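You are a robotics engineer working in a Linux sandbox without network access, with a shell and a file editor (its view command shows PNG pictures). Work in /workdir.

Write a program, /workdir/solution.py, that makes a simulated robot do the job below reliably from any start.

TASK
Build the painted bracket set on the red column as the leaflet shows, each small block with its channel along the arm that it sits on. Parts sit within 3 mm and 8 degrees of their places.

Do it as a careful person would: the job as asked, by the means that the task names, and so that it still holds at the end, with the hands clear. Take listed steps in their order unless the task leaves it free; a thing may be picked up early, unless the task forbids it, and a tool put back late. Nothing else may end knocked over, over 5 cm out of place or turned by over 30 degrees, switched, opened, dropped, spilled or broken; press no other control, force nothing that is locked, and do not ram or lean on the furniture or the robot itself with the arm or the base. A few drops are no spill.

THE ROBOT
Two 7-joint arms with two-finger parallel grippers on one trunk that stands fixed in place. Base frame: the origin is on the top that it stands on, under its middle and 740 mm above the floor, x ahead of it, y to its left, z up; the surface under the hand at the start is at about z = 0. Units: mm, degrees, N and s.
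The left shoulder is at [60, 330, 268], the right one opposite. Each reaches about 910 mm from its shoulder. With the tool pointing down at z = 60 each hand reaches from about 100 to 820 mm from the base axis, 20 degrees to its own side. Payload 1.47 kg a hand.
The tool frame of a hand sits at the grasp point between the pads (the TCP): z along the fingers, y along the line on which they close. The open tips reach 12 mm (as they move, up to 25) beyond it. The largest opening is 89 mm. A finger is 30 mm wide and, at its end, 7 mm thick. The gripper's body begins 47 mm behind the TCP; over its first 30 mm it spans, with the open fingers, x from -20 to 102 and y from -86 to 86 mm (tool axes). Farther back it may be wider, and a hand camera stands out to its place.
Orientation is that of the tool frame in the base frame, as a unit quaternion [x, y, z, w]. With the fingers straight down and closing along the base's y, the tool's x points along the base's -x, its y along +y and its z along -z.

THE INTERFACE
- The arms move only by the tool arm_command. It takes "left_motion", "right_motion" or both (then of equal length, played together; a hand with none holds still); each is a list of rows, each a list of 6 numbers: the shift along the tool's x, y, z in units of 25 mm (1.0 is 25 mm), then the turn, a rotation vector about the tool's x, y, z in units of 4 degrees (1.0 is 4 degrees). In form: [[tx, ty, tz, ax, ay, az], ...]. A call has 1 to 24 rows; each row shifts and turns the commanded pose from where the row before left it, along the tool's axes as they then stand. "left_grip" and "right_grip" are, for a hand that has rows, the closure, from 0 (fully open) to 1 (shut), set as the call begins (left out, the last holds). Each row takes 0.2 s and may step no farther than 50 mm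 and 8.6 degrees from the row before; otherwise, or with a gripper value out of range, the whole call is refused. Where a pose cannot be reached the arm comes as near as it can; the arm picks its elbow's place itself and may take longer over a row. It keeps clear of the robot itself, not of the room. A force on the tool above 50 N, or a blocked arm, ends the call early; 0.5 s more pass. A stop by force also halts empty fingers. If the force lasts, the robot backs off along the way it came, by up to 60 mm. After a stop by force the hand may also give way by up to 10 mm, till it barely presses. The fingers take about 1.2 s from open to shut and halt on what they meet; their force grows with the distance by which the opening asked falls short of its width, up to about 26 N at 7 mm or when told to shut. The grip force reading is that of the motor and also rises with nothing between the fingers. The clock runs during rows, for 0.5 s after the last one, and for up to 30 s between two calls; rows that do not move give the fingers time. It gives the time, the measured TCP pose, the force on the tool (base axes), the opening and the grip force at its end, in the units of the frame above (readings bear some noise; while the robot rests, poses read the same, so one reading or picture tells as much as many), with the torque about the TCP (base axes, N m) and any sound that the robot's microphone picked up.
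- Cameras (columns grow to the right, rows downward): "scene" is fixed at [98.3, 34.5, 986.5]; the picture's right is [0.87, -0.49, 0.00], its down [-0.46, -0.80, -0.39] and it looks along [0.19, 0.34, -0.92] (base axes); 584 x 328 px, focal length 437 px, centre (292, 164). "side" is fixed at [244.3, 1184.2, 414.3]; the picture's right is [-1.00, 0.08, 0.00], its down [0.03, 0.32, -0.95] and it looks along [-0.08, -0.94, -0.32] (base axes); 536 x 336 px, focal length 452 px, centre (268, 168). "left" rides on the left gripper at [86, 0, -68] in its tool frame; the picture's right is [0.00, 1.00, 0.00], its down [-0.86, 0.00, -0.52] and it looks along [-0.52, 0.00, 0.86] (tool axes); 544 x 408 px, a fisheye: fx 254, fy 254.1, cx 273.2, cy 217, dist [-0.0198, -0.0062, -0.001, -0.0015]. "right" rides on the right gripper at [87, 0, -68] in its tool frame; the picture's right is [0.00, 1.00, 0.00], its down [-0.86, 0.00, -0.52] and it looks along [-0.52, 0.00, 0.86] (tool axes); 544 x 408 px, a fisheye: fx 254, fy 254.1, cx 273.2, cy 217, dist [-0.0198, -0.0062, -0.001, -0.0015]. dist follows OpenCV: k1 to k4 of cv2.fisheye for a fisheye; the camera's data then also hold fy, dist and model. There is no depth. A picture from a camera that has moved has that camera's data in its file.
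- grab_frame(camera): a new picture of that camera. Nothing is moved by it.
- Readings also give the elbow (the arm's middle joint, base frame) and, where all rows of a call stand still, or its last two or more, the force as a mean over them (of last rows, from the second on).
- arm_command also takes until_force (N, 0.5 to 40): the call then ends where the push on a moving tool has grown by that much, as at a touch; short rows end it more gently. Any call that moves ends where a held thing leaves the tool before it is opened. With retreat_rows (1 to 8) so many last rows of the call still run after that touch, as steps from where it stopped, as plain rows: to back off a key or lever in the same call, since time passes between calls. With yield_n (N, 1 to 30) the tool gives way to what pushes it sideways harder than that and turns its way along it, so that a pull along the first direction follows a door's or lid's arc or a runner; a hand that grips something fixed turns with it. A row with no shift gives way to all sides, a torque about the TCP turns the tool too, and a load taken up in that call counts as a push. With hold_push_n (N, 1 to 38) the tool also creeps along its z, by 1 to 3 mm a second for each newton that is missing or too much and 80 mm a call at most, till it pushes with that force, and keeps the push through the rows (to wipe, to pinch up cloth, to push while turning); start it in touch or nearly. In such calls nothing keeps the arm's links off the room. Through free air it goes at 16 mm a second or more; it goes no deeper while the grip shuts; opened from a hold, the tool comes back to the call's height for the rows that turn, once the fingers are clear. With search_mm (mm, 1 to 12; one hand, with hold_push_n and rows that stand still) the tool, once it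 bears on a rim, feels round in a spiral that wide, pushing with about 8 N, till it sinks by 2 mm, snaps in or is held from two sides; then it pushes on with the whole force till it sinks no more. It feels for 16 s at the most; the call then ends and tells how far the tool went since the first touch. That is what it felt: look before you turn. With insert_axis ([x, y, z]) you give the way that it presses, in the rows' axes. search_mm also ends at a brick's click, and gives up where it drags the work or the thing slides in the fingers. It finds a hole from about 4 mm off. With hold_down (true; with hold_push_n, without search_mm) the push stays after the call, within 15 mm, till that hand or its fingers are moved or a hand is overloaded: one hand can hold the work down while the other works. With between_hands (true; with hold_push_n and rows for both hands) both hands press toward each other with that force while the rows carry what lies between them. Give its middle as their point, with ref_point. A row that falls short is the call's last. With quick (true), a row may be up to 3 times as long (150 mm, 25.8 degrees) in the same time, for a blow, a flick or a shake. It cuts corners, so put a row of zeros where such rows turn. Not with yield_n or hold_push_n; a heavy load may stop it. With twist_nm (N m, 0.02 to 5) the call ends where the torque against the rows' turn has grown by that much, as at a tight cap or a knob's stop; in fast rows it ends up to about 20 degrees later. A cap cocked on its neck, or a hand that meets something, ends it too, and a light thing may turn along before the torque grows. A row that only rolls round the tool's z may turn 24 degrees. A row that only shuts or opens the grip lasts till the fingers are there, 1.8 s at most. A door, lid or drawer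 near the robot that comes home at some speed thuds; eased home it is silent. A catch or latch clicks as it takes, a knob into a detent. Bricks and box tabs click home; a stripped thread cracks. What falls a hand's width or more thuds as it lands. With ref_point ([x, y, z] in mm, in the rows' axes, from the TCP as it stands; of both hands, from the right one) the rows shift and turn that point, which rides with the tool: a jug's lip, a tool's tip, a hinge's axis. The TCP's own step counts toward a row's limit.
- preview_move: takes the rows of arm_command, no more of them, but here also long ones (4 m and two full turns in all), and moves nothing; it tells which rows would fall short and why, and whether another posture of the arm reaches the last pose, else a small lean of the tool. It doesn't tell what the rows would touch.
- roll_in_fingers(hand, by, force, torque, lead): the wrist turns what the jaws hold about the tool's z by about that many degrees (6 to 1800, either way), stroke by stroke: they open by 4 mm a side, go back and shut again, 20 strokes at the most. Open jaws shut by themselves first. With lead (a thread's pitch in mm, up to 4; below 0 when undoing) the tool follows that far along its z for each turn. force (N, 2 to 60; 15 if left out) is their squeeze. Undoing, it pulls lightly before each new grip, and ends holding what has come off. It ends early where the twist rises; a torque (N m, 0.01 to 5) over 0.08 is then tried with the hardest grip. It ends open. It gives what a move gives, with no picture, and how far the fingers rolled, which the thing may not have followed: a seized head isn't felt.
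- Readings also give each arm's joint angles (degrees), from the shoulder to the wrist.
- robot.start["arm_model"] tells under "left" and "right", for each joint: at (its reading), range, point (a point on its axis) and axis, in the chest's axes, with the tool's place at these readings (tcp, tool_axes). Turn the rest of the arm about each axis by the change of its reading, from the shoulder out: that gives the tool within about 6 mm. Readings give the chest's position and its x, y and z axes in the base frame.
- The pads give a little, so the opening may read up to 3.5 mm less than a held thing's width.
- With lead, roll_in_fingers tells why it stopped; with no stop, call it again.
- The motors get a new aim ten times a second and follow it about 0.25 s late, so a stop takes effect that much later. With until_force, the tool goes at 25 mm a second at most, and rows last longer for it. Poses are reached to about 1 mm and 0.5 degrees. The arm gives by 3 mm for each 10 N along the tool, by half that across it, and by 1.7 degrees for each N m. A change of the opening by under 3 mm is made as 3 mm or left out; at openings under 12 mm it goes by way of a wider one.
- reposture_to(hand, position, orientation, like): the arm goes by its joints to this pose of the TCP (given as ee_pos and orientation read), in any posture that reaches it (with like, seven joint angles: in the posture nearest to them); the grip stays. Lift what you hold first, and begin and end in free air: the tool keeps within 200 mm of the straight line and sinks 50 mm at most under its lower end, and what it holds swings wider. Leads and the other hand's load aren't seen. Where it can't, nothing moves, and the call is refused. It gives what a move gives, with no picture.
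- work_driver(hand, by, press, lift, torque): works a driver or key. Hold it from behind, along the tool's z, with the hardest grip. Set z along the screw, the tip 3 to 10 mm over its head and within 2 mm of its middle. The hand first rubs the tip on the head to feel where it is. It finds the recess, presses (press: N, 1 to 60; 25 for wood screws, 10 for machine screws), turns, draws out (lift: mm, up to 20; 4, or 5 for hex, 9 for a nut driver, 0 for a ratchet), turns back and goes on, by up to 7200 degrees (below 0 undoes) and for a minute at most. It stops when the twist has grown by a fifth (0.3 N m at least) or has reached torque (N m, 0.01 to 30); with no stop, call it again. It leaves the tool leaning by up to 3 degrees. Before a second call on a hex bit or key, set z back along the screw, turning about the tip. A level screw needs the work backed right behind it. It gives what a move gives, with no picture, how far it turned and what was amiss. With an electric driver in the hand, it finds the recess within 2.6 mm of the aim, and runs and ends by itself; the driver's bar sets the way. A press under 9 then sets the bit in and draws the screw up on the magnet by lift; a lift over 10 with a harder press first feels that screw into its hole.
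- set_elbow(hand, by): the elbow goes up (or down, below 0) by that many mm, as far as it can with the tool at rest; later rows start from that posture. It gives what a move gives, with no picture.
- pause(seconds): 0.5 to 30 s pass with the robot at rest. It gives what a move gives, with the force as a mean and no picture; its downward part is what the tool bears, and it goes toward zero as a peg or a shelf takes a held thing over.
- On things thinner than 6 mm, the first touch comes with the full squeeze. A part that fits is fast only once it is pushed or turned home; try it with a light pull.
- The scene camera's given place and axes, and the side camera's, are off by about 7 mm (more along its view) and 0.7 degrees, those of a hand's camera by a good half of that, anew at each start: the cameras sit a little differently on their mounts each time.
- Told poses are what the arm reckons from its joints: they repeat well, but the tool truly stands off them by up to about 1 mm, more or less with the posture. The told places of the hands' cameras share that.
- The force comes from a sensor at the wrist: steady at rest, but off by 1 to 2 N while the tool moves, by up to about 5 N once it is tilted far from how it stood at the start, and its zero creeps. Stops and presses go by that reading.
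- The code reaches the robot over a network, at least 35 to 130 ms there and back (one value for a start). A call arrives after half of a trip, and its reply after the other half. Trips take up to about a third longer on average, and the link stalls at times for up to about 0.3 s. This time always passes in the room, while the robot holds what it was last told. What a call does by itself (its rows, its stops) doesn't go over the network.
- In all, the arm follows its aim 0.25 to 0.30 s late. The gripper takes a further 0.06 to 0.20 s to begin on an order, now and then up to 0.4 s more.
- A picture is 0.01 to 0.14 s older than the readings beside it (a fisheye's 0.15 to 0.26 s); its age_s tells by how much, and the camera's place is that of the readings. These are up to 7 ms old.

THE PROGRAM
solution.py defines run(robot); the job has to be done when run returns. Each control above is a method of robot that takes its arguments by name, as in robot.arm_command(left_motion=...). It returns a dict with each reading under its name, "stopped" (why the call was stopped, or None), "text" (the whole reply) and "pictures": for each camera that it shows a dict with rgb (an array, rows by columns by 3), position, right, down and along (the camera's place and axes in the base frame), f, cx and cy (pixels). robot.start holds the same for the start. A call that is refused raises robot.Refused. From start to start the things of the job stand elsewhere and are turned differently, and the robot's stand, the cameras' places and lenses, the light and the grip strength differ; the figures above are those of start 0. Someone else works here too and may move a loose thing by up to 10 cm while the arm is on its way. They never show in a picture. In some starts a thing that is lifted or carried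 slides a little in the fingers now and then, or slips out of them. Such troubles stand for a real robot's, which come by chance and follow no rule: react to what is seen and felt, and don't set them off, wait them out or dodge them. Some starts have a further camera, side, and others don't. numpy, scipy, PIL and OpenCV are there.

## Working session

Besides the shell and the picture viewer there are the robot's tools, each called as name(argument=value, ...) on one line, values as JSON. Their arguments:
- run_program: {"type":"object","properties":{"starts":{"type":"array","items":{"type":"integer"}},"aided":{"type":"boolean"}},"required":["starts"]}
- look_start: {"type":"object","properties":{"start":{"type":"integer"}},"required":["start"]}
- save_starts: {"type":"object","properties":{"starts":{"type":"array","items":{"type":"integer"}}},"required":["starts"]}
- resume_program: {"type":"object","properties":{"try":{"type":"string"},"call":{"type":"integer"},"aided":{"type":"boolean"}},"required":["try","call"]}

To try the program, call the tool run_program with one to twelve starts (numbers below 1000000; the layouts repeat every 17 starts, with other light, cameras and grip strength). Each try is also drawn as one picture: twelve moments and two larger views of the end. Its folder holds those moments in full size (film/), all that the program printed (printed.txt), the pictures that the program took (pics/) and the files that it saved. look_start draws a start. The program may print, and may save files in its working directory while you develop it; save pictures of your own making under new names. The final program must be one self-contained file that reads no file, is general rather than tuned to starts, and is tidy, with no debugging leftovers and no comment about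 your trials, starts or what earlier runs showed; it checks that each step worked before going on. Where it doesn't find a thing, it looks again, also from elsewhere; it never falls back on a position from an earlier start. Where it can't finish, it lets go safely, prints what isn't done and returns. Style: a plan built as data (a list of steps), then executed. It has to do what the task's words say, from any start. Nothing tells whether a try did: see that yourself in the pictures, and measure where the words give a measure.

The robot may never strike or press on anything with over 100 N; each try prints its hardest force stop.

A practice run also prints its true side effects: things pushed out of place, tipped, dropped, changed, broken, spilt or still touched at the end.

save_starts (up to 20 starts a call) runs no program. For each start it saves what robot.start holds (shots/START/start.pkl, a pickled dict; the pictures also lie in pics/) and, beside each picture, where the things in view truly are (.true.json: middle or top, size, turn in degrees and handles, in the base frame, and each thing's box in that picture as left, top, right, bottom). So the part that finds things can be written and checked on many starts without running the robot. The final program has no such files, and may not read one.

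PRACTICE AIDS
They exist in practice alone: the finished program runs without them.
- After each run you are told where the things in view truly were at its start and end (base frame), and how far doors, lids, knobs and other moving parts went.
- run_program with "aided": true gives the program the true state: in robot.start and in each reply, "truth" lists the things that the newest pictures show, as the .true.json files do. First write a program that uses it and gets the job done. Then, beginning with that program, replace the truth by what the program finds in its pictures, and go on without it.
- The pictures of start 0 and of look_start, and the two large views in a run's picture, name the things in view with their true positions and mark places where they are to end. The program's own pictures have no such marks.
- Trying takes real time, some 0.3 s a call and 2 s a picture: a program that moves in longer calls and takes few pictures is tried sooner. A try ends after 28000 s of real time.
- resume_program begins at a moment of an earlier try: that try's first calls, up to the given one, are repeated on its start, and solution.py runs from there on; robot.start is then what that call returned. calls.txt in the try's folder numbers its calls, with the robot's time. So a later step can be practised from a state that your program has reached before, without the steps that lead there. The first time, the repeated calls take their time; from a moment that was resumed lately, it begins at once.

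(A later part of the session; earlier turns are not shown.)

```bash
cd /workdir && cat src/c_arm.py src/d_scene.py
```

```text
# ---------------------------------------------------------------- the arms

class Trouble(Exception):
    """A step did not go as planned."""


class Chain:
    """An arm's kinematics, from the model that the robot tells."""

    def __init__(self, model, chest):
        self.at, self.limits = np.array(model['at']), np.array(model['range'])
        self.points = place(chest, model['point'])
        self.axes = np.array(model['axis']) @ chest[:3, :3].T
        self.axes /= norm(self.axes)[:, None]
        self.tool = shift(*place(chest, model['tcp']))
        self.tool[:3, :3] = Rotation.from_matrix(chest[:3, :3] @ np.array(model['tool_axes']).T).as_matrix()
        self.shoulder = self.points[0]
        self.sense = np.sign(self.axes[0, 2])

    def frames(self, joints):
        """The tool's pose, and a point on each joint's axis with that axis."""
        moved, points, axes = np.eye(4), np.empty((7, 3)), np.empty((7, 3))
        for i, (point, axis) in enumerate(zip(self.points, self.axes)):
            points[i], axes[i] = moved[:3, :3] @ point + moved[:3, 3], moved[:3, :3] @ axis
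            swing = turn(*axis * (joints[i] - self.at[i]))
            swing[:3, 3] = point - swing[:3, :3] @ point
            moved = moved @ swing
        return moved @ self.tool, points, axes

    def solve(self, pose, joints, locked=()):
        """The joint angles nearest to the given ones that reach the pose, or None."""
        joints, free = np.array(joints, float), [i for i in range(7) if i not in locked]
        for _ in range(25):
            tool, points, axes = self.frames(joints)
            error = difference(pose, tool) * (1, 1, 1, 4, 4, 4)
            if norm(error) < 0.5:
                return joints
            slopes = np.c_[np.radians(np.cross(axes, tool[:3, 3] - points)), 4 * axes][free].T
            step = slopes.T @ np.linalg.solve(slopes @ slopes.T + 1e-3 * np.eye(6), error)
            joints[free] += step / max(1, np.abs(step).max() / 20)
        return None

    def margin(self, joints):
        """How far the joint nearest to an end of its range is from it."""
        return np.minimum(joints - self.limits[:, 0], self.limits[:, 1] - joints).min()

    def links(self, joints):
        """The tool's pose, and balls (x, y, z, radius) that fill the arm's near and far half."""
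        tool, points, axes = self.frames(joints)
        shoulder, top, elbow, wrist, flange = points[[1, 2, 3, 5, 6]]
        at_shoulder, at_elbow, at_wrist = axes[[1, 3, 5]] * self.sense
        upper, fore = (top - shoulder) / 293, axes[4] * self.sense
        near = [beads(53, 1, shoulder * (1, 1, 0.15), shoulder * (1, 1, 0.22)),
                beads(43, 6, shoulder * (1, 1, 0.35), shoulder),
                beads(47, 3, shoulder, shoulder + 78 * at_shoulder, shoulder + 78 * at_shoulder + 110 * upper,
                      shoulder + 120 * upper),
                beads(48, 4, shoulder + 160 * upper, top)]
        far = [beads(48, 3, elbow, elbow - 75 * at_elbow, wrist - 280 * fore - 70 * at_elbow, wrist - 270 * fore),
               beads(46, 3, wrist - 230 * fore, wrist - 160 * fore),
               beads(38, 3, wrist - 140 * fore, wrist - 80 * fore - 60 * at_wrist, wrist - 60 * at_wrist),
               beads(42, 3, wrist + 15 * at_wrist, flange - 110 * tool[:3, 2], flange)]
        return tool, np.vstack(near), np.vstack(far)

    def polar(self, pose):
        """Distance and bearing from the shoulder, height, lean (2) and roll: 0 with the camera outward."""
        x, y = pose[:2, 3] - self.shoulder[:2]
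        bearing = math.degrees(math.atan2(y, x))
        axis = np.array([pose[2, 1], -pose[2, 0]])
        lean = axis / (norm(axis) + 1e-12) * math.degrees(math.atan2(norm(axis), -pose[2, 2]))
        level = turn(z=-bearing) @ pose @ turn(*lean)
        return np.array([math.hypot(x, y), bearing, pose[2, 3], *lean, math.degrees(math.atan2(level[1, 0], level[0, 0]))])

    def from_polar(self, values):
        distance, bearing, height, lean_x, lean_y, roll = values
        return (shift(*self.shoulder[:2], height) @ turn(z=bearing) @ shift(distance)
                @ turn(z=roll + 180) @ FINGERS_DOWN @ turn(-lean_x, -lean_y))

    def posture(self, pose):
        """The joint angles, elbow up, for the pose; None where they do not reach it."""
        distance, bearing, _, _, _, roll = self.polar(pose)
        home = np.array([bearing * self.sense, 0, 0, 125, 0, 55, -roll * self.sense])
        joints = self.solve(pose, home, locked=(2,)) if distance < 850 else None
        return joints if joints is not None and self.margin(joints) > 2 and joints[3] > 35 else None


def line(start, goal, step=40):
    """A straight way in rows that the arm takes."""
    change = difference(goal, start)
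    count = max(1, math.ceil(norm(change[:3]) / step), math.ceil(norm(change[3:]) / 8))
    return [nudged(start, change * (i + 1) / count) for i in range(count)]


class Arm:
    """One arm with its gripper and camera. Both arms share one record of the latest readings."""

    def __init__(self, robot, name, readings):
        self.robot, self.name, self.readings = robot, name, readings
        chest = shift(*readings['chest position'])
        chest[:3, :3] = Rotation.from_matrix(np.array(readings['chest axes']).T).as_matrix()
        self.chain = Chain(readings['arm_model'][name], chest)
        self.aim = self.pose
        self.mount = np.zeros(6)
        self.side = np.sign(self.chain.shoulder[1])
        self.rest = self.chain.from_polar([330, 85 * self.side, 350, 0, 0, 0])
        self.space = self.resting_space = self.space_of(self.chain.posture(self.rest), 89)

    def space_of(self, joints, opening):
        """Balls that the other arm has to keep out of."""
        tool, near, far = self.chain.links(joints)
        hand = [carried(tool, balls) for balls in gripper_balls(round(opening))]
        return np.r_[near + (0, 0, 0, 30), np.vstack([far, *hand]) + (0, 0, 0, 20)]

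    @contextmanager
    def staying(self, joints=None):
        """Keeps this arm in that posture, or where it is, instead of at rest while the other one works."""
        self.space = self.space_of(self.readings[f'{self.name}_joint angles'] if joints is None else joints, self.opening)
        try:
            yield
        finally:
            self.space = self.resting_space

    @property
    def pose(self):
        pose = shift(*self.readings[f'{self.name}_ee_pos'])
        pose[:3, :3] = Rotation.from_quat(self.readings[f'{self.name}_orientation']).as_matrix()
        return pose

    @property
    def opening(self):
        return self.readings[f'{self.name}_grip_width']

    @property
    def support(self):
        """The upward force on the tool."""
        return self.readings[f'{self.name}_force'][2]

    def order(self, control, **arguments):
        try:
            reply = getattr(self.robot, control)(**arguments)
        except self.robot.Refused as refusal:
            raise Trouble(f'the {self.name} arm refused: {refusal}') from None
        self.readings.update(reply)
        return reply

    def rows(self, poses):
        steps = [inverse(a) @ b for a, b in zip([self.aim, *poses], poses)]
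        return [np.r_[step[:3, 3] / 25, rotation_of(step) / 4].tolist() for step in steps]

    def play(self, poses, opening=None, **options):
        """Goes through the poses. Returns why it ended early, or None."""
        if opening is not None:
            options[f'{self.name}_grip'] = float(np.clip(1 - opening / 89, 0, 1))
        for first in range(0, len(poses), 24):
            batch = poses[first:first + 24]
            reply = self.order('arm_command', **{f'{self.name}_motion': self.rows(batch)}, **options)
            self.aim = batch[-1]
            error = difference(self.pose, self.aim)
            if reply['stopped'] or 'out of reach' in reply['text'] or norm(error[:3]) > 6:
                self.aim = self.pose
                return reply['stopped'] or 'out of reach'
        return None

    def go(self, poses, **options):
        reason = self.play(poses, **options)
        if reason:
            raise Trouble(f'the {self.name} arm did not arrive: {reason}')

    def move(self, goal, step=40):
        self.go(line(self.aim, goal, step))

    def swing(self, goal):
        """Goes to the goal joint by joint, ending with the elbow up."""
        reply = self.order('reposture_to', hand=self.name, position=goal[:3, 3].tolist(),
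                           orientation=Rotation.from_matrix(goal[:3, :3]).as_quat().tolist(),
                           like=self.chain.posture(goal).tolist())
        self.aim = self.pose if reply['stopped'] else goal
        if reply['stopped']:
            raise Trouble(f'the {self.name} arm did not arrive: {reply["stopped"]}')

    def grip(self, opening):
        self.play([self.aim], opening)

    def settle(self, goal):
        """Each move lands a little differently: hops till the tool stands close enough to the goal."""
        bias = np.zeros(6)
        for _ in range(4):
            aim = nudged(goal, -bias)
            self.go([*line(self.aim, raised(aim, 2), 10), aim, aim])
            error = difference(self.pose, goal)
            if norm(error[:2]) < 0.4 and abs(error[5]) < 0.3:
                return
            bias[[0, 1, 5]] += 0.6 * error[[0, 1, 5]]

    def rise_to(self, height, step, **options):
        """Goes straight up or down to that height. Returns why it ended early, or None."""
        return self.play(line(self.aim, raised(self.aim, height - self.aim[2, 3]), step), **options)

    def feel_down(self, careful, lowest, push):
        """Sinks, step by step from the careful height on, till it bears with that force. Tells whether it does."""
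        self.go([self.aim] * 4)
        free = self.support
        self.rise_to(careful, 2, until_force=6)
        self.go([self.aim] * 4)
        while self.support - free < push and self.aim[2, 3] > lowest:
            self.go([raised(self.aim, -1.5)] * 4)
        return self.support - free >= push

    def look(self):
        self.play([self.aim])
        return View(self.robot.grab_frame(camera=self.name)['pictures'][self.name], self)


# ---------------------------------------------------------------- planning

# A grip: the tool's pose in the part's frame, the part's width between the pads, the opening to take it with,
# and the pose in which it can set the part down.
Grip = namedtuple('Grip', 'hold width opening cost rest')
Choice = namedtuple('Choice', 'cost part arm grip direct')

# For each shape: its width between the pads, and (offset toward the camera, height of the tips, cost).
FINGER_PLACES = {
    CAP: (56, [(0, 10, 0)]),
    BLOCK: (30, [(0, 3.3, 0)]),
    SHORT_GREEN: (18, [(0, 16.5, 0), (28, 16.5, 1), (-28, 16.5, 1), (46, 8, 2), (-46, 8, 2)]),
    SHORT_BLUE: (18, [(28, 16.5, 0), (-28, 16.5, 0), (46, 8, 1.5), (-46, 8, 1.5)]),
    LONG_GREEN: (18, [(0, 14, 0), (28, 23, 1), (60, 18, 3), (-60, 18, 3)]),
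    LONG_BLUE: (18, [(28, 23, 0), (60, 18, 3), (-60, 18, 3)]),
}
TILTS = (0, -12, 12, -20, 20, -25, 25, -30, 30, -35, 35, 45)
OPEN_TO_TAKE, OPEN_TO_LEAVE = 20, 10
RELAY_COST = 6
BETWEEN_PADS = np.array([1, 0, 1, 0, 1, 0])


@lru_cache
def upright_grips(shape):
    """The ways to hold a part from above."""
    width, places = FINGER_PLACES[shape]
    ways = []
    for (along, height, cost), yaw, tilt in itertools.product(places, range(0, 360, 90 if width > 20 else 180), TILTS):
        rise = 15.5 * math.sin(math.radians(abs(tilt)))
        hold = turn(z=yaw) @ shift(-along, 0, height + rise) @ backed(FINGERS_DOWN @ turn(y=tilt), finger_reach(width))
        if height + 2 * rise < shape.high[2] + 5:
            ways.append(Grip(hold, width, width + OPEN_TO_TAKE, cost + abs(tilt) / 10, np.eye(4)))
    return ways


@lru_cache
def all_round_grips(shape):
    """The ways to hold a part from any side. The nearer to upright one can set it down, the cheaper it is."""
    if shape.colour == 'gold':
        tilts = range(-180, 180, 15)
        pinches = [(shift(z=0.7 * shape.high[2]) @ turn(z=yaw), FINGER_PLACES[shape][0]) for yaw in range(0, 360, 90)]
    else:
        tilts, (near, far) = (0, -20, 20, 35), (25, 42) if shape.high[0] < 80 else (56, 60)
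        pinches = [(shift(end * along, 0, shape.high[2] - 19.5) @ turn(x=roll) @ turn(z=yaw), width)
                   for roll, width, along in ((0, 18, far), (90, 26, near), (-90, 26, near), (180, 18, near))
                   for end in (-1, 1) for yaw in (0, 180)]
    ways = []
    for (pinch, width), tilt, depth, room in itertools.product(pinches, tilts, (5, 0), (OPEN_TO_TAKE, OPEN_TO_LEAVE)):
        hold = pinch @ backed(FINGERS_DOWN @ turn(y=tilt), finger_reach(width) - depth)
        rest = turn(*rotation_of(FINGERS_DOWN @ turn(y=np.clip(tilt, -30, 45)) @ inverse(hold)))
        rest = turn(z=-yaw_of(rest)) @ rest
        cost = lean_of(rest) / 10 + (5 - depth) / 4 + (OPEN_TO_TAKE - room) / 6
        ways.append(Grip(hold, width, width + room, cost, raised(rest, -Part(shape, rest).foot)))
    return ways


def grips(part):
    """The ways to take a part as it lies, cheapest first."""
    if part.standing:
        ways = upright_grips(part.shape)
    else:
        slants = [(grip, 180 - lean_of(part.pose @ grip.hold)) for grip in all_round_grips(part.shape)]
        ways = [grip._replace(cost=grip.cost + slant / 25) for grip, slant in slants if slant < 62]
    return sorted(ways, key=lambda grip: grip.cost)


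def alike(shape, pose):
    """The poses in which the shape looks the same as in this one."""
    return [pose @ turn(z=yaw) for yaw in range(0, 360, shape.period)]


class Scene:
    """What is known of the table, and which ways the arms can take over it."""

    def __init__(self, arms):
        self.arms, self.room = arms, Room()
        self.loose, self.built, self.foreseen = [], {}, []
        self.outline = None
        self.failures = []

    @property
    def parts(self):
        return self.loose + list(self.built.values())

    @property
    def column(self):
        return self.built['column']

    def besides(self, part):
        return [other for other in self.parts if other is not part]

    def other(self, arm):
        return self.arms[arm is self.arms[0]]

    def load(self, arm):
        return next((part for part in self.loose if part.holder is arm), None)

    @contextmanager
    def foreseeing(self, shape):
        """Counts all as built that comes before the last part of that shape. Gives that part's place."""
        last = max(i for i, step in enumerate(PLAN) if step.shape is shape)
        self.foreseen = [Part(step.shape, self.column.pose @ step.place)
                         for step in PLAN[:last] if step.name not in self.built]
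        try:
            yield self.column.pose @ PLAN[last].place
        finally:
            self.foreseen = []

    def map_room(self, views):
        """Notes the room that the views show to be free, and the stretch of table that the kit lies on."""
        shoulders = [arm.chain.shoulder for arm in self.arms]
        stands = [beads(63, 6, shoulder * (1, 1, 0), shoulder) for shoulder in shoulders]
        self.room.carve(views, self.parts, np.vstack([POST[:6], *stands]))
        corners = [place(part.pose, part.shape.corners) for part in self.parts]
        self.outline = ConvexHull(np.vstack(corners + shoulders)[:, :2])

    def clearance(self, balls, spared=()):
        """How near the balls come to the table, its far edge or a part."""
        gap = (np.minimum(balls[:, 2], FAR_EDGE - balls[:, 0]) - balls[:, 3]).min()
        for part in self.parts + self.foreseen:
            if part.holder is None and part not in spared:
                close = balls[norm(balls[:, :3] - part.middle) < part.shape.radius + balls[:, 3] + 5]
                if len(close):
                    gap = min(gap, part.gap(close[:, :3], close[:, 3]))
        return gap

    def risk(self, arm, joints, opening, spared=(), load=None, margin=0.0):
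        """Infinite where the arm would touch the robot or a part; else it grows near them and near the unseen."""
        if joints is None:
            return math.inf
        tool, near, far = arm.chain.links(joints)
        fingers, body = (carried(tool, balls) for balls in gripper_balls(round(opening)))
        outer = np.r_[fingers, body]
        if load:
            points = place(tool @ load.pose, load.shape.points[::8])
            fingers = np.r_[fingers, np.c_[points, np.zeros(len(points))]]
        moving = np.r_[fingers, body, far]
        to_robot = min(gap_between(outer, near) - 28, gap_between(np.r_[fingers, body], near) - 10,
                       gap_between(moving, POST) - 14, gap_between(moving, self.other(arm).space))
        moving[:, 3] += margin + np.r_[np.full(len(fingers), 0.3), np.full(len(body) + len(far), 2.0)]
        to_things = self.clearance(moving, spared)
        if min(to_robot, to_things) < 0:
            return math.inf
        return (max(0, 5 - self.room.gap(moving)) / 5 + max(0, 20 - arm.chain.margin(joints)) / 30
                + (max(0, 18 - to_robot) / 9) ** 2 + max(0, 2 - to_things) * 1.5 + max(0, 65 - joints[3]) / 15)

    def passing_risk(self, arm, pose, margin):
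        """The risk of the pose for the hand as it is, with its load."""
        return self.risk(arm, arm.chain.posture(pose), arm.opening, (), self.load(arm), margin)

    def work_risk(self, arm, pose, opening, spared=()):
        """The risk of coming to the pose along the fingers."""
        risk = 0
        for distance in (0, 22, 45):
            if risk < math.inf:
                risk = max(risk, self.risk(arm, arm.chain.posture(backed(pose, distance)), opening, spared))
        return risk

    def best_hold(self, arm, poses, grip, spared=()):
        """Of these poses of a held part, the one that is safest to set it down in, with its risk."""
        return min(((self.work_risk(arm, pose @ grip.hold, grip.width + OPEN_TO_LEAVE, spared), pose)
                    for pose in poses), key=lambda entry: entry[0])

    def choose(self, candidates, goal, limit=math.inf):
        """Which part to take, with which arm and how, to bring it to the goal or at least nearer."""
        best = Choice(limit, None, None, None, False)
        for rank, part in enumerate(candidates):
            for grip, arm in itertools.product(grips(part), self.arms):
                pose = part.pose @ grip.hold
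                cost = grip.cost + 8 * rank + sum(5 for failed in self.failures if norm(difference(pose, failed)) < 12)
                if cost < best.cost:
                    cost += self.work_risk(arm, pose, grip.opening, [part])
                if cost < best.cost:
                    onward = RELAY_COST
                    if part.standing:
                        onward = grip.cost + self.best_hold(arm, alike(part.shape, goal), grip, [part])[0]
                    cost += min(onward, RELAY_COST)
                    if cost < best.cost:
                        cost += self.way_up(arm, backed(pose, 45), 300, grip.opening, None)[0]
                    if cost < best.cost:
                        best = Choice(cost, part, arm, grip, onward < RELAY_COST)
        return best if best.part else None

    def meeting(self, giver, grip):
        """Where and how the other hand can take the held part by a grip that is a quarter turn nearer to upright."""
        taker, shape = self.other(giver), self.load(giver).shape
        best = Choice(math.inf, None, taker, None, False)
        for second in all_round_grips(shape):
            first_axis, second_axis = grip.hold[:3, 2], second.hold[:3, 2]
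            if (abs(lean_of(grip.rest) - lean_of(second.rest) - 90) > 10 or grip.hold[0, 3] * second.hold[0, 3] > 0
                    or second.cost > lean_of(second.rest) / 10):
                continue
            level = turn(x=180 + math.degrees(math.atan2(*(first_axis + second_axis)[1:])))
            for z, x, y, yaw in itertools.product((150, 330), (300, 400, 500), (0, -120, 120), range(0, 360, 30)):
                pose, risk = shift(x, y, z) @ turn(z=yaw) @ level, z / 300
                if risk >= best.cost or (pose @ grip.hold)[1, 2] * giver.side > -0.4:
                    continue
                joints = giver.chain.posture(pose @ grip.hold)
                risk += self.risk(giver, joints, grip.width, (), self.load(giver), 20)
                if risk < best.cost:
                    with giver.staying(joints):
                        risk += self.work_risk(taker, pose @ second.hold, second.opening)
                if risk < best.cost:
                    best = Choice(risk, Part(shape, pose), taker, second, False)
        if not best.part:
            raise Trouble(f'the hands cannot meet to turn the {shape.name}')
        return best

    def is_clear(self, points, margin):
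        """Whether the points lie about on the kit's stretch of table, with that margin to everything."""
        balls, sides = np.c_[points, np.zeros(len(points))], self.outline.equations
        outside = points[:, :2] @ sides[:, :2].T + sides[:, 2]
        return (outside.max() < 50 - 2 * margin and outside.mean(0).max() < -10
                and self.room.gap(balls) > margin - 5 and gap_between(balls, POST) > 30
                and all(part.gap(points) > margin for part in self.parts if part.holder is None))

    def clearing(self, arm, grip, goal):
        """A free place on the table to set the held part down, from which it can be taken to the goal."""
        shape = self.load(arm).shape
        low, high = self.outline.min_bound, self.outline.max_bound
        grid = np.array(list(itertools.product(*(np.arange(a, b, 25) for a, b in zip(low, high)), [0])))
        grid = grid[np.argsort(norm(grid - arm.pose[:3, 3]))]
        for limit, margin in ((1.5, 25), (RELAY_COST, 25), (RELAY_COST, 12), (math.inf, 12), (math.inf, 4)):
            for middle, yaw in itertools.product(grid, range(0, 360, 45 if margin > 20 else 30)):
                upright = shift(*middle) @ turn(z=yaw)
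                rest = upright @ grip.rest
                if (self.is_clear(place(rest, shape.points[::8]), margin)
                        and self.best_hold(arm, [raised(rest, 5)], grip)[0] < limit
                        and (limit == math.inf or self.choose([Part(shape, upright)], goal, limit))):
                    return rest
        raise Trouble(f'there is no free place for the {shape.name}')

    def way_out(self, arm):
        """The pose high over the table to which the gripper has most room from where it is."""
        balls, rise = np.vstack(gripper_balls(round(arm.opening))), max(20, 380 - arm.aim[2, 3])
        tops = [shift(*arm.aim[:2, 2] * -slant, rise) @ arm.aim for slant in (0, 100, 200)]
        return max(tops, key=lambda top: min(20, *(self.clearance(carried(pose, balls)) for pose in line(arm.aim, top, 20))))

    def way_up(self, arm, pose, height, opening, load):
        """The safest pose at that height that a straight way joins with this one, with its risk."""
        chain, best = arm.chain, (math.inf, None)
        above = raised(pose, height - pose[2, 3])
        distance, bearing = chain.polar(pose)[:2]
        outward = turn(z=bearing)[:3, 0] * (np.clip(distance, 280, 560) - distance)
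        slant = pose[:3, 2] * (-150, -150, 0)
        offsets = [(0, 0, 0), outward, slant, (70, 0, 0), (150, 0, 0), (100, 120, 0), (100, -120, 0), (-100, 0, 0)]
        for extra, offset in enumerate(offsets):
            via = shift(*offset) @ above
            risk = 0.05 * extra + self.risk(arm, chain.posture(via), opening, (), load, 18)
            for step in line(pose, via, 20)[1:-1]:
                if risk < best[0]:
                    risk = max(risk, 0.3 * self.risk(arm, chain.posture(step), opening, (), load))
            if risk < best[0]:
                best = (risk, via)
        return best

    def route(self, arm, goal, opening, load=None):
        """The poses on a clear way to the goal, no higher than need be: up, and round the shoulder. None if none."""
        chain, best = arm.chain, (math.inf, None)
        lowest = max(125, arm.aim[2, 3], goal[2, 3])
        for height in np.arange(lowest, max(lowest, 380) + 1, 35):
            detour = (height - lowest) / 200
            if detour >= best[0]:
                break
            risks, ends = zip(*(self.way_up(arm, end, height, opening, load) for end in (arm.aim, goal)))
            if max(risks) + detour >= best[0]:
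                continue
            first, last = (chain.polar(end) for end in ends)
            count = math.ceil(max(2, abs(last[0] - first[0]) / 220, abs(last[1] - first[1]) / 60))
            for bulge in (0, 70, 140, -70):
                vias = [chain.from_polar(first + (last - first) * share + (bulge * (0 < share < 1), 0, 0, 0, 0, 0))
                        for share in np.linspace(0, 1, count + 1)]
                risk = detour + abs(bulge) / 500 + max(*risks, self.swing_risk(arm, vias, opening, load))
                if risk < best[0]:
                    best = (risk, vias)
                if risk < detour + max(risks) + 0.1:
                    break
        return best[1]

    def swing_risk(self, arm, vias, opening, load):
        """The risk of going through the poses joint by joint."""
        postures, risk = [arm.chain.posture(via) for via in vias], 0
        if any(joints is None for joints in postures):
            return math.inf
        for first, last in zip(postures, postures[1:]):
            change = last - first
            for share in np.linspace(0, 1, 2 + int(np.abs(change).max() / 15 + np.abs(change[:4]).max() / 4)):
                if risk < math.inf:
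                    risk = max(risk, self.risk(arm, first + change * share, opening, (), load, 18))
        return risk
```

```bash
cd /workdir && cat src/b_vision.py src/b_vision2.py
```

```text
# ---------------------------------------------------------------- pictures and edge fitting

class View:
    """One picture with its camera. A hand camera's mount error is taken from its arm."""

    def __init__(self, picture, arm=None):
        self.data, self.arm = picture, arm
        self.rgb = picture['rgb'].astype(np.float32)
        self.told = np.eye(4)
        self.told[:3] = np.array([picture[key] for key in ('right', 'down', 'along', 'position')]).T
        self.told[:3, :3] = Rotation.from_matrix(self.told[:3, :3]).as_matrix()
        self.focal = np.array([picture['f'], picture.get('fy', picture['f'])])
        self.centre = np.array([picture['cx'], picture['cy']]) - 0.5
        self.dist = picture.get('dist')
        self.jitter = np.zeros(6)
        if arm:
            self.tool = arm.pose
            self.gripper = Solid(gripper_pieces(arm.opening))

    @property
    def pose(self):
        error = self.jitter + (self.arm.mount if self.arm else 0)
        return self.told @ nudged(np.eye(4), error)

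    @cached_property
    def masks(self):
        return paint_masks(self.rgb)

    def bend(self, angle):
        return angle * (1 + sum(k * angle ** (2 * i + 2) for i, k in enumerate(self.dist)))

    def pixels(self, local):
        """Where points in the camera's frame appear."""
        if self.dist is None:
            return self.centre + self.focal * local[..., :2] / np.maximum(local[..., 2:], 1e-3)
        radius = norm(local[..., :2]) + 1e-9
        angle = np.minimum(np.arctan2(radius, local[..., 2]), 1.5)
        return self.centre + self.focal * local[..., :2] * (self.bend(angle) / radius)[..., None]

    def project(self, points):
        return self.pixels(place(inverse(self.pose), points))

    def ground(self, pixels, height):
        """The points at that height that appear at these pixels."""
        flat = (np.asarray(pixels, float) - self.centre) / self.focal
        depth = np.ones(flat.shape[:-1])
        if self.dist is not None:
            radius = angle = norm(flat) + 1e-9
            for _ in range(6):
                angle = angle + radius - self.bend(angle)
            depth = radius / np.tan(angle)
        pose = self.pose
        rays = np.concatenate([flat, depth[..., None]], -1) @ pose[:3, :3].T
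        return pose[:3, 3] + rays * ((height - pose[2, 3]) / np.minimum(rays[..., 2:], -1e-3))

    def covers(self, pixels, margin=5):
        size = np.array(self.rgb.shape[1::-1])
        inside = ((pixels > margin) & (pixels < size - margin)).all(-1)
        if self.arm:
            inside &= norm(pixels - size / 2) < size[0] / 2 - 10 - margin
            inside &= pixels[..., 1] < 0.86 * size[1] - margin
        return inside

    def pose_of(self, part):
        """The part's pose in the base frame when the picture was taken."""
        return self.tool @ part.pose if part.holder else part.pose

    def shows(self, points, others=()):
        """Which points lie in the picture and are hidden by neither the gripper nor the others."""
        eye = self.pose[:3, 3]
        seen = self.covers(self.project(points))
        solids = [(other.shape, self.pose_of(other)) for other in others]
        for solid, pose in solids + ([(self.gripper, self.tool)] if self.arm else []):
            back = inverse(pose)
            seen[seen] = ~solid.hides(place(back, eye), place(back, points[seen]))
        return seen


class Trace:
    """The edge samples of one part that one picture shows, and where the picture has them."""

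    def __init__(self, view, part, others):
        self.view, self.part = view, part
        shape, pose = part.shape, view.pose_of(part)
        seen = view.shows(place(pose, shape.points), [part, *(o for o in others if o is not part)])
        self.points, self.tangents = shape.points[seen], shape.tangents[seen]
        self.weight = np.ones(len(self.points))
        side = place(inverse(pose), view.pose[:3, 3])[1]
        if shape.colour in ('green', 'blue') and abs(side) > 12:
            lined = (self.points[:, 1] * np.sign(side) > 8.9) & (np.abs(self.points[:, 0]) > 12)
            self.weight[lined] = 0.15

    def search(self, reach):
        """Looks across each edge, as far as reach pixels, for the nearest clear step in colour."""
        view, pose = self.view, self.view.pose_of(self.part)
        at = view.project(place(pose, self.points))
        along = view.project(place(pose, self.points + self.tangents)) - at
        spacing = 2 * norm(along) + 1e-9
        along *= 2 / spacing[:, None]
        self.normals = np.c_[-along[:, 1], along[:, 0]]
        step = 0.25 if reach < 4 else 0.5
        span = round(0.75 / step) if reach < 4 else 2
        offsets = np.arange(-reach - 1.5, reach + 1.51, step)
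        grid = (at[:, None, None] + self.normals[:, None, None] * offsets[:, None, None]
                + along[:, None, None] * np.array([-1.0, 0, 1])[:, None])
        grid = grid.reshape(len(at), -1, 2).astype(np.float32)
        colours = cv2.remap(view.rgb, grid[..., 0], grid[..., 1], cv2.INTER_CUBIC)
        colours = colours.reshape(len(at), len(offsets), 3, 3).mean(2)
        change = colours[:, 2 * span:] - colours[:, :-2 * span]
        if self.part.shape is not COLUMN:
            change = change - 0.6 * change.mean(-1, keepdims=True)
        strength, offsets = norm(change), offsets[span + 1:-span - 1]
        middle = strength[:, 1:-1]
        peaks = (middle > strength[:, :-2]) & (middle >= strength[:, 2:])
        score = peaks * np.sqrt(middle) * np.exp(-(offsets / reach) ** 2)
        best, rows = score.argmax(1), np.arange(len(at))
        before, peak, after = (strength[rows, best + i] for i in range(3))
        self.offsets = offsets[best] + (step / 2 * (before - after) / (before - 2 * peak + after - 1e-9)).clip(-step, step)
        self.found = at + self.normals * self.offsets[:, None]
        gain = np.sqrt(90 / (colours.mean((1, 2)) + 15)).clip(1, 1.6)
        self.clear = np.clip((gain * peak - 2.5) / 8, 0, 1) * peaks.any(1)
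        self.share = self.weight * np.minimum(spacing / 3, 1)
        if reach < 2.5:
            gaps = at[None] - at[:, None]
            across = np.abs(np.einsum('ijk,ik->ij', gaps, self.normals))
            crowded = ((across > 0.5) & (across < 2.2) & (norm(gaps) < 2.8)).any(1)
            self.share = self.share * np.where(crowded, 0.15, 1)

    def equations(self, pivot):
        """The misfit of each sample, and its slopes for a step of the part and of the camera."""
        view, camera = self.view, self.view.pose
        points = place(view.pose_of(self.part), self.points)
        local = place(inverse(camera), points)
        at = view.pixels(local)
        slope = np.stack([((view.pixels(local + 0.01 * axis) - at) * self.normals).sum(1) / 0.01
                          for axis in np.eye(3)], 1)
        parent = inverse(view.tool) @ camera if self.part.holder else camera
        outer = slope @ parent[:3, :3].T
        lever = place(self.part.pose, self.points) - pivot
        return (((at - self.found) * self.normals).sum(1),
                np.c_[outer, np.radians(np.cross(lever, outer))],
                -np.c_[slope, np.radians(np.cross(local, slope))])


COARSE = (6, 4, 3, 2, 1.5, 1.5)


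def fit(groups, views, others=(), reaches=COARSE, calibrate=False):
    """Moves each group of parts, as one body, onto its edges in the views.

    groups holds (parts, how far they may be off: 3 lengths and 3 angles). With calibrate the
    cameras' mounts are fitted too. Returns each group's share of edges that the pictures confirm.
    """
    parts = [part for members, _ in groups for part in members]
    blockers = parts + [other for other in others if other not in parts]
    arms = list({view.arm: None for view in views}) if calibrate else []
    loose = list(views) if calibrate else []
    doubts = ([doubt for _, doubt in groups] + [(4, 4, 4, 0.5, 0.5, 0.5)] * len(arms)
              + [(0.3, 0.3, 0.3, 0.04, 0.04, 0.04)] * len(loose))
    stiffness = 1 / np.ravel(doubts).astype(float) ** 2
    starts = [members[0].pose for members, _ in groups]
    slot = {item: 6 * i for i, item in enumerate([*range(len(groups)), *arms, *loose])}
    traces = []
    for count, reach in enumerate(reaches):
        if count % 2 == 0:
            traces = [(i, Trace(view, part, blockers)) for i, (members, _) in enumerate(groups)
                      for part in members for view in views]
            traces = [(i, trace) for i, trace in traces if len(trace.points) > 4]
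        for _, trace in traces:
            trace.search(reach)
        for softness in (reach / 2, reach / 3.5):
            state = np.concatenate([difference(members[0].pose, start) for (members, _), start in zip(groups, starts)]
                                   + [arm.mount for arm in arms] + [view.jitter for view in loose])
            matrix, gradient = np.diag(stiffness), stiffness * state
            for i, trace in traces:
                misfit, of_part, of_camera = trace.equations(groups[i][0][0].pose[:3, 3])
                items = [i, trace.view.arm, trace.view] if calibrate else [i]
                index = np.concatenate([slot[item] + np.arange(6) for item in items])
                slopes = np.c_[of_part, of_camera, of_camera][:, :len(index)]
                weight = trace.clear * trace.share / (1 + (misfit / softness) ** 2) ** 2 / softness ** 2 / 2
                matrix[np.ix_(index, index)] += slopes.T @ (slopes * weight[:, None])
                gradient[index] += slopes.T @ (weight * misfit)
            steps = -np.linalg.solve(matrix, gradient).reshape(-1, 6)
            for (members, _), step in zip(groups, steps):
                pivot = members[0].pose[:3, 3]
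                change = shift(*pivot + step[:3]) @ turn(*step[3:]) @ shift(*-pivot)
                for part in members:
                    part.pose = change @ part.pose
            for arm in arms:
                arm.mount = arm.mount + steps[slot[arm] // 6]
            for view in loose:
                view.jitter = view.jitter + steps[slot[view] // 6]
    agreed, expected = np.zeros((len(groups), 2)), np.full((len(groups), 2), 1.0)
    for i, trace in traces:
        shares = trace.share[:, None] * (1 - trace.tangents[:, :2] ** 2)
        agreed[i] += shares[(trace.clear > 0.2) & (np.abs(trace.offsets) < 0.8)].sum(0)
        expected[i] += shares.sum(0)
    return np.sqrt((agreed / expected).prod(1))


# ---------------------------------------------------------------- finding things

HUES = {'gold': (36, 9, 0.4), 'green': (147, 25, 0.22), 'blue': (221, 16, 0.3), 'red': (4, 11, 0.35)}
Spot = namedtuple('Spot', 'middle yaw')
Lump = namedtuple('Lump', 'colour middle top heading')
ON_TABLE = (4, 4, 1, 0.1, 0.1, 4)
SURE = 0.5
TABLE = (300, 100)


def paint_masks(rgb):
    """Where a picture shows each paint, where anything grey, and where a wide, bare, grey surface."""
    smooth = cv2.GaussianBlur(rgb, (0, 0), 0.7)
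    _, saturation, value = cv2.split(cv2.cvtColor(smooth, cv2.COLOR_RGB2HSV))
    grey = np.median(smooth[(saturation < 0.3) & (value > 40)], axis=0)
    hue, saturation, value = cv2.split(cv2.cvtColor(smooth / grey, cv2.COLOR_RGB2HSV))
    masks = {colour: (np.abs(wrap(hue - middle)) < width) & (saturation > least) & (value > 0.22)
             for colour, (middle, width, least) in HUES.items()}
    masks['grey'] = (saturation < 0.2) & (value > 0.4)
    level = np.log(cv2.GaussianBlur(value, (0, 0), 1.0) + 0.1)
    plain = masks['grey'] & (np.hypot(*np.gradient(level)) < 0.025)
    wide = ndimage.distance_transform_edt(plain) > 3
    labels = ndimage.label(wide)[0]
    masks['bare'] = wide & (np.bincount(labels.ravel())[labels] > 9000)
    return masks


def sample(view, points, *masks):
    """The masks of a view at these points; 0 where the picture does not cover them."""
    pixels = view.project(points).astype(np.float32)
    pixels[~view.covers(pixels, 0)] = -10
    return [cv2.remap(mask.astype(np.float32), pixels[..., 0], pixels[..., 1], cv2.INTER_LINEAR) for mask in masks]


def footprint(views, colour, height, middle, radius, cell):
    """A map, seen from above, of where the views agree on one paint at that height."""
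    axis = np.arange(-radius, radius, cell)
    points = np.dstack([*np.meshgrid(axis + middle[0], axis + middle[1]), np.full((len(axis),) * 2, height)])
    votes, against, count = np.zeros((3, len(axis), len(axis)))
    for view in views:
        painted, grey = sample(view, points, view.masks[colour], view.masks['grey'])
        rays = view.pose[:3, 3] - points
        weight = (100 * rays[..., 2] / norm(rays) ** 2) ** 2
        votes, against, count = votes + weight * painted, against + weight * grey, count + painted
    agreed = ((votes > 2 * against) & (count > min(1.5, len(views) / 2 - 0.4))).astype(np.uint8)
    for operation in (cv2.MORPH_CLOSE, cv2.MORPH_OPEN):
        agreed = cv2.morphologyEx(agreed, operation, np.ones((3, 3)))
    return agreed, points


def patches(agreed):
    """The connected patches of a map; one that narrows between two wide places is split there."""
    depth = ndimage.distance_transform_edt(agreed)
    labels, _ = ndimage.label(agreed)
    cores = depth > 0.5 * np.r_[np.inf, ndimage.maximum(depth, labels, range(1, labels.max() + 1))][labels]
    seeds, _ = ndimage.label(cores)
    split = seeds[tuple(ndimage.distance_transform_edt(seeds == 0, return_indices=True)[1])] * agreed
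    whole = [np.nonzero(labels == label) for label in range(1, labels.max() + 1)]
    return whole + [np.nonzero(split == label) for cells in whole if len(np.unique(split[cells])) > 1
                    for label in np.unique(split[cells])]


def spots(views, shape, middle, radius):
    """The places near middle that have the paint and about the size of the shape."""
    size = shape.high - shape.low if shape is not COLUMN else (52, 48, 48)
    height = 100 if shape is COLUMN else 15
    agreed, points = footprint(views, shape.colour, height, middle, radius, 4.0 if shape is COLUMN else 2.0)
    found = []
    for cells in patches(agreed) if agreed.any() else ():
        centre, sides, yaw = cv2.minAreaRect(points[cells][:, :2].astype(np.float32))
        length, width = max(sides), min(sides)
        if 0.75 * size[0] < length < size[0] + (60 if shape is COLUMN else 30) \
                and 0.6 * min(size) < width < max(size[1:]) + 25:
            found.append(Spot(np.array([*centre, 0]), yaw if sides[0] > sides[1] else yaw + 90))
    return found


def lying(shape, spot, yaw=0.0):
    """The pose of the shape standing at the spot, turned by yaw against it."""
    return shift(*spot.middle) @ turn(z=spot.yaw + yaw)


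def nearest_views(views, point, count, others=()):
    """The views that show the point from nearest."""
    showing = [view for view in views if view.shows(point[None], others)[0]]
    return sorted(showing, key=lambda view: norm(view.pose[:3, 3] - point))[:count]


def best_fit(shape, poses, views, others, doubt, reaches):
    """Fits the shape from each of the poses. Returns the best agreement and its part."""
    best = (0.0, None)
    for pose, slide in itertools.product(poses, (0, -9, 9) if shape.colour in ('green', 'blue') else (0,)):
        part = Part(shape, pose @ shift(slide))
        agreement, = fit([([part], doubt)], views, others, reaches)
        if agreement > best[0]:
            best = max(best, (agreement * painted_share(part, views, others), part), key=lambda entry: entry[0])
    return best


def recognise(shape, spot, views, others):
    """Tries the ways in which the shape can stand at the spot. Returns the best agreement and its part."""
    stride = {'gold': 30, 'red': 9}.get(shape.colour, 180)
    return best_fit(shape, [lying(shape, spot, yaw) for yaw in range(0, shape.period, stride)],
                    nearest_views(views, spot.middle + (0, 0, 15), 4), others,
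                    (8, 8, 1, 0.2, 0.2, 15), (8, 6, 4, 3, 2, 1.5))


def painted_share(part, views, others):
    """How much of the part's inside shows its paint, in the view that shows it best."""
    shape, shares = part.shape, [0.0]
    inner = np.array([corners.mean(0) * 0.6 + corner * 0.4 for corners in shape.pieces for corner in corners])
    inner = inner[(inner[:, 2] > 60) & (inner[:, 2] < 125)] if shape is COLUMN else inner
    for view in views:
        points = place(view.pose_of(part), inner)
        seen = view.shows(points, [other for other in others if other is not part])
        if seen.mean() > 0.3:
            shares.append(sample(view, points[seen][None], view.masks[shape.colour])[0].mean())
    return min(1.0, max(shares) / 0.8)


def overlap(first, second):
    inside = first.shape.distance(place(inverse(first.pose) @ second.pose, second.shape.points)) < -1
    return inside.mean() > 0.05 or norm(first.middle - second.middle) < 14


def discover(shape, count, views, known, middle, radius):
    """Up to count parts of that shape that the views show standing near middle, besides the known ones."""
    places = [spot for spot in spots(views, shape, middle, radius)
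              if not any(overlap(part, Part(shape, lying(shape, spot))) for part in known if part.shape is shape)]
    rated = [recognise(shape, spot, views, known) for spot in places]
    found = []
    for agreement, part in ranked(rated):
        note('  rated', shape.name, agreement, part and part.middle, part and lean_of(part.pose))  #D
        if agreement > SURE and len(found) < count and not any(overlap(other, part) for other in known + found):
            found.append(part)
    return found


def widened(mask, margin):
    return cv2.dilate(mask.astype(np.uint8), np.ones((2 * margin + 1,) * 2)) > 0


def silhouette(view, parts, margin=0):
    """The pixels that the parts cover in a view."""
    mask = np.zeros(view.rgb.shape[:2], np.uint8)
    for part in parts:
        for corners in part.shape.pieces:
            spread = (corners[:, None] + corners).reshape(-1, 3) / 2 if len(corners) < 30 else corners
            pixels = view.project(place(view.pose_of(part), spread))
            cv2.fillConvexPoly(mask, cv2.convexHull(np.round(8 * pixels).astype(np.int32)), 1, shift=3)
    return widened(mask, margin)


def stray_paint(view, colour, known):
    """Where a view shows a paint that none of the known parts accounts for."""
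    tenons = [Part(TENON, part.pose) for part in known if part.shape is COLUMN]
    return view.masks[colour] & ~silhouette(view, [part for part in known + tenons if part.shape.colour == colour], 2)


def clouds(views, colour, known, room, middle, radius, cell):
    """The lumps of space near middle, and in the free room if given, in which the views agree on stray paint."""
    axis = np.arange(-radius, radius, cell)
    points = np.stack(np.meshgrid(axis + middle[0], axis + middle[1], np.arange(cell / 2, 270, cell)), -1)
    flat = points.reshape(len(axis), -1, 3)
    votes, against, count = np.zeros((3, *flat.shape[:2]))
    for view in views:
        stray = stray_paint(view, colour, known)
        empty = view.masks['grey'] & ~widened(stray, 1) & ~silhouette(view, known, 2)
        painted, unpainted = sample(view, flat, stray, empty)
        weight = (100 / norm(flat - view.pose[:3, 3])) ** 2
        votes, against, count = votes + weight * painted, against + weight * unpainted, count + painted
    agreed = ((votes > 3 * against) & (count > 1.6)).reshape(points.shape[:3])
    if room:
        agreed[agreed] = room.depth_at(points[agreed]) > 0
    labels, _ = ndimage.label(agreed, np.ones((3, 3, 3)))
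    depth, lumps = ndimage.distance_transform_edt(agreed, sampling=cell), []
    for label, window in enumerate(ndimage.find_objects(labels), 1):
        inside = labels[window] == label
        cells, depths = points[window][inside], depth[window][inside]
        if depths.max() > 7 and len(cells) * cell ** 3 > 2500:
            lumps.append(lump_of(colour, cells, depths))
    return [lump for lump in lumps if lump.middle[0] > NEAR_EDGE
            and (lump.middle[2] < 60 or any(part.gap(lump.middle) < 50 for part in known))]


def lump_of(colour, cells, depths):
    """Sums up a cloud of cells by its thickest ball or, for an arm's colour, its thickest straight stretch."""
    core = cells[depths > 0.65 * depths.max()]
    samples = cells[np.argsort(-depths)[np.linspace(0, len(cells) // 2, 40).astype(int)]]
    if colour == 'gold':
        offsets = [cells - sample for sample in samples]
    else:
        offsets = [np.cross(cells - a, (b - a) / norm(b - a)) for a, b in itertools.combinations(samples, 2) if any(a != b)]
    weights = max((depths ** 2 * (norm(offset) < 15) for offset in offsets), key=np.sum)
    middle = np.average(cells, 0, weights)
    heading = np.linalg.eigh((cells - middle).T * weights @ (cells - middle))[1][:, -1]
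    return Lump(colour, middle, core[:, 2].max() + 15, heading)


def guesses(shape, lump):
    """Poses that sample the ways in which the shape can fill the lump: in the air and, if that is near, on the table."""
    if shape.colour == 'gold':
        leans = [turn(y=lean) @ turn(z=side) for lean in (64, 90, 135) for side in range(0, shape.period, 90)]
        aloft = flat = ([turn(z=yaw) @ lean for lean in leans for yaw in range(0, 360, 20)]
                        + [turn(z=yaw) @ turn(y=lean) for lean in (0, 180) for yaw in range(0, shape.period, 20)])
    else:
        x, y, z = lump.heading
        ways = [turn(x=roll) @ shift(slide) for roll in range(0, 360, 45) for slide in (0, -20, 20)]
        flat = [turn(z=math.degrees(math.atan2(y, x))) @ way for way in ways]
        aloft = [turn(z=math.degrees(math.atan2(y, x))) @ turn(y=-math.degrees(math.asin(z))) @ way for way in ways]
    for attitudes, on_table in ((flat, True), (aloft, False)):
        for attitude in attitudes:
            part = Part(shape, shift(*lump.middle) @ attitude @ shift(*-shape.middle))
            if part.foot < 40 if on_table else part.foot > -6:
                yield raised(part.pose, -part.foot * on_table)


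class Match:
    """Rates and improves poses of a part by its edges, by its paint and by whether something bears it."""

    def __init__(self, colour, views, others):
        self.views, self.others = views, others
        self.masks = [(stray_paint(view, colour, others), ~silhouette(view, others, 2)) for view in views]

    def outline(self, part):
        """How well the part's outline and the stray paint round it cover each other."""
        common = either = 1e-9
        for view, (stray, unhidden) in zip(self.views, self.masks):
            shape = silhouette(view, [part])
            inside, around = shape & unhidden, stray & widened(shape, 10) & ~widened(shape, 1)
            common, either = common + (inside & stray).sum(), either + inside.sum() + around.sum()
        return common / either

    def refined(self, shape, pose, doubt=(5, 5, 5, 10, 10, 10)):
        """The score and the part, fitted from that pose."""
        part = Part(shape, pose)
        agreement, = fit([([part], doubt)], self.views, self.others, (6, 4, 3, 2, 1.5))
        points = place(part.pose, shape.points)
        borne = abs(min(part.foot, *(other.gap(points) for other in self.others))) < 3
        return math.sqrt(agreement * self.outline(part)) - 0.15 * (not borne), part

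    def variants(self, part):
        """Fits of the part from poses near its own: turned a little and, if it is an arm, slid along itself."""
        shape, compact = part.shape, part.shape.colour == 'gold'
        twins = [Part(shape, part.pose @ shift(*shape.middle) @ turn(*axis * angle) @ shift(*-shape.middle))
                 for axis in np.eye(3) for angle in ((-40, -18, 18, 40) if compact else (-6, 6))]
        poses = [raised(twin.pose, part.foot - twin.foot) for twin in twins]
        if not compact:
            slid = [Part(shape, part.pose @ shift(slide)) for slide in range(-80, 81, 5)]
            poses += [twin.pose for twin in sorted(slid, key=self.outline)[-4:]]
        return [self.refined(shape, pose) for pose in poses]


def ranked(entries):
    return sorted(entries, key=lambda entry: -entry[0])


def any_pose(shapes, lump, views, others):
    """Fits one of the shapes to the lump, however it may lie. Returns the best score and its part."""
    views = nearest_views(views, lump.middle, 4, others) or nearest_views(views, lump.middle, 4)
    match, rated = Match(lump.colour, views, others), [(0.0, None)]
    for shape in shapes:
        parts = [Part(shape, pose) for pose in guesses(shape, lump)]
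        rough = [(fit([([part], (8, 8, 8, 15, 15, 15))], views[:3], others, (12, 8, 5, 3, 2))[0], part) for part in parts]
        fine = [match.refined(shape, part.pose) for _, part in ranked(rough)[:20]]
        for count in (6, 2):
            fine += [entry for _, part in ranked(fine)[:count] for entry in match.variants(part)]
        rated += fine
    score, part = ranked(rated)[0]
    if part and lean_of(part.pose) < 15 and part.foot < 8:
        rival, upright = match.refined(part.shape, shift(*part.pose[:2, 3]) @ turn(z=yaw_of(part.pose)), ON_TABLE)
        if rival > score - 0.05:
            return rival, upright
    return score, part


def calibrate(parts, views, reaches):
    """Fits the hand cameras' mounts together with parts that stand on the table."""
    return fit([([part], (6, 6, 0.3, 0.05, 0.05, 10)) for part in parts], views, (), reaches, calibrate=True)


class Room:
    """How far each place over the table is from whatever no picture has looked through."""

    CELL = 10.0
    LOW, HIGH = np.array([-200.0, -800, 20]), np.array([800.0, 1000, 290])

    def __init__(self):
        axes = [np.arange(low, high + 1, self.CELL) for low, high in zip(self.LOW, self.HIGH)]
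        self.points = np.stack(np.meshgrid(*axes, indexing='ij'), -1)
        self.free = np.zeros(self.points.shape[:3], bool)
        self.depth = np.maximum(self.points[..., 2] - self.HIGH[2], 0)

    def carve(self, views, parts, robot):
        """Frees what lies before bare table in a view, and the places of the parts and the robot."""
        flat = self.points.reshape(len(self.points), -1, 3)
        for view in views:
            self.free |= sample(view, flat, view.masks['bare'])[0].reshape(self.free.shape) > 0.5
        for part in parts:
            near = norm(self.points - part.middle) < part.shape.radius + 30
            self.free[near] |= part.shape.distance(place(inverse(part.pose), self.points[near])) < 30
        for *middle, radius in robot:
            self.free |= norm(self.points - middle) < radius + 40
        standing = np.logical_and.accumulate(ndimage.binary_dilation(~self.free, np.ones((5, 5, 1))), axis=2)
        self.depth = ndimage.distance_transform_edt(self.free | ~standing, sampling=self.CELL) - self.CELL / 2

    def depth_at(self, points):
        depth = ndimage.map_coordinates(self.depth, ((points - self.LOW) / self.CELL).T, order=1, mode='nearest')
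        return depth + np.maximum(points[:, 2] - self.HIGH[2], 0)

    def gap(self, balls):
        return (self.depth_at(balls[:, :3]) - balls[:, 3]).min()
```

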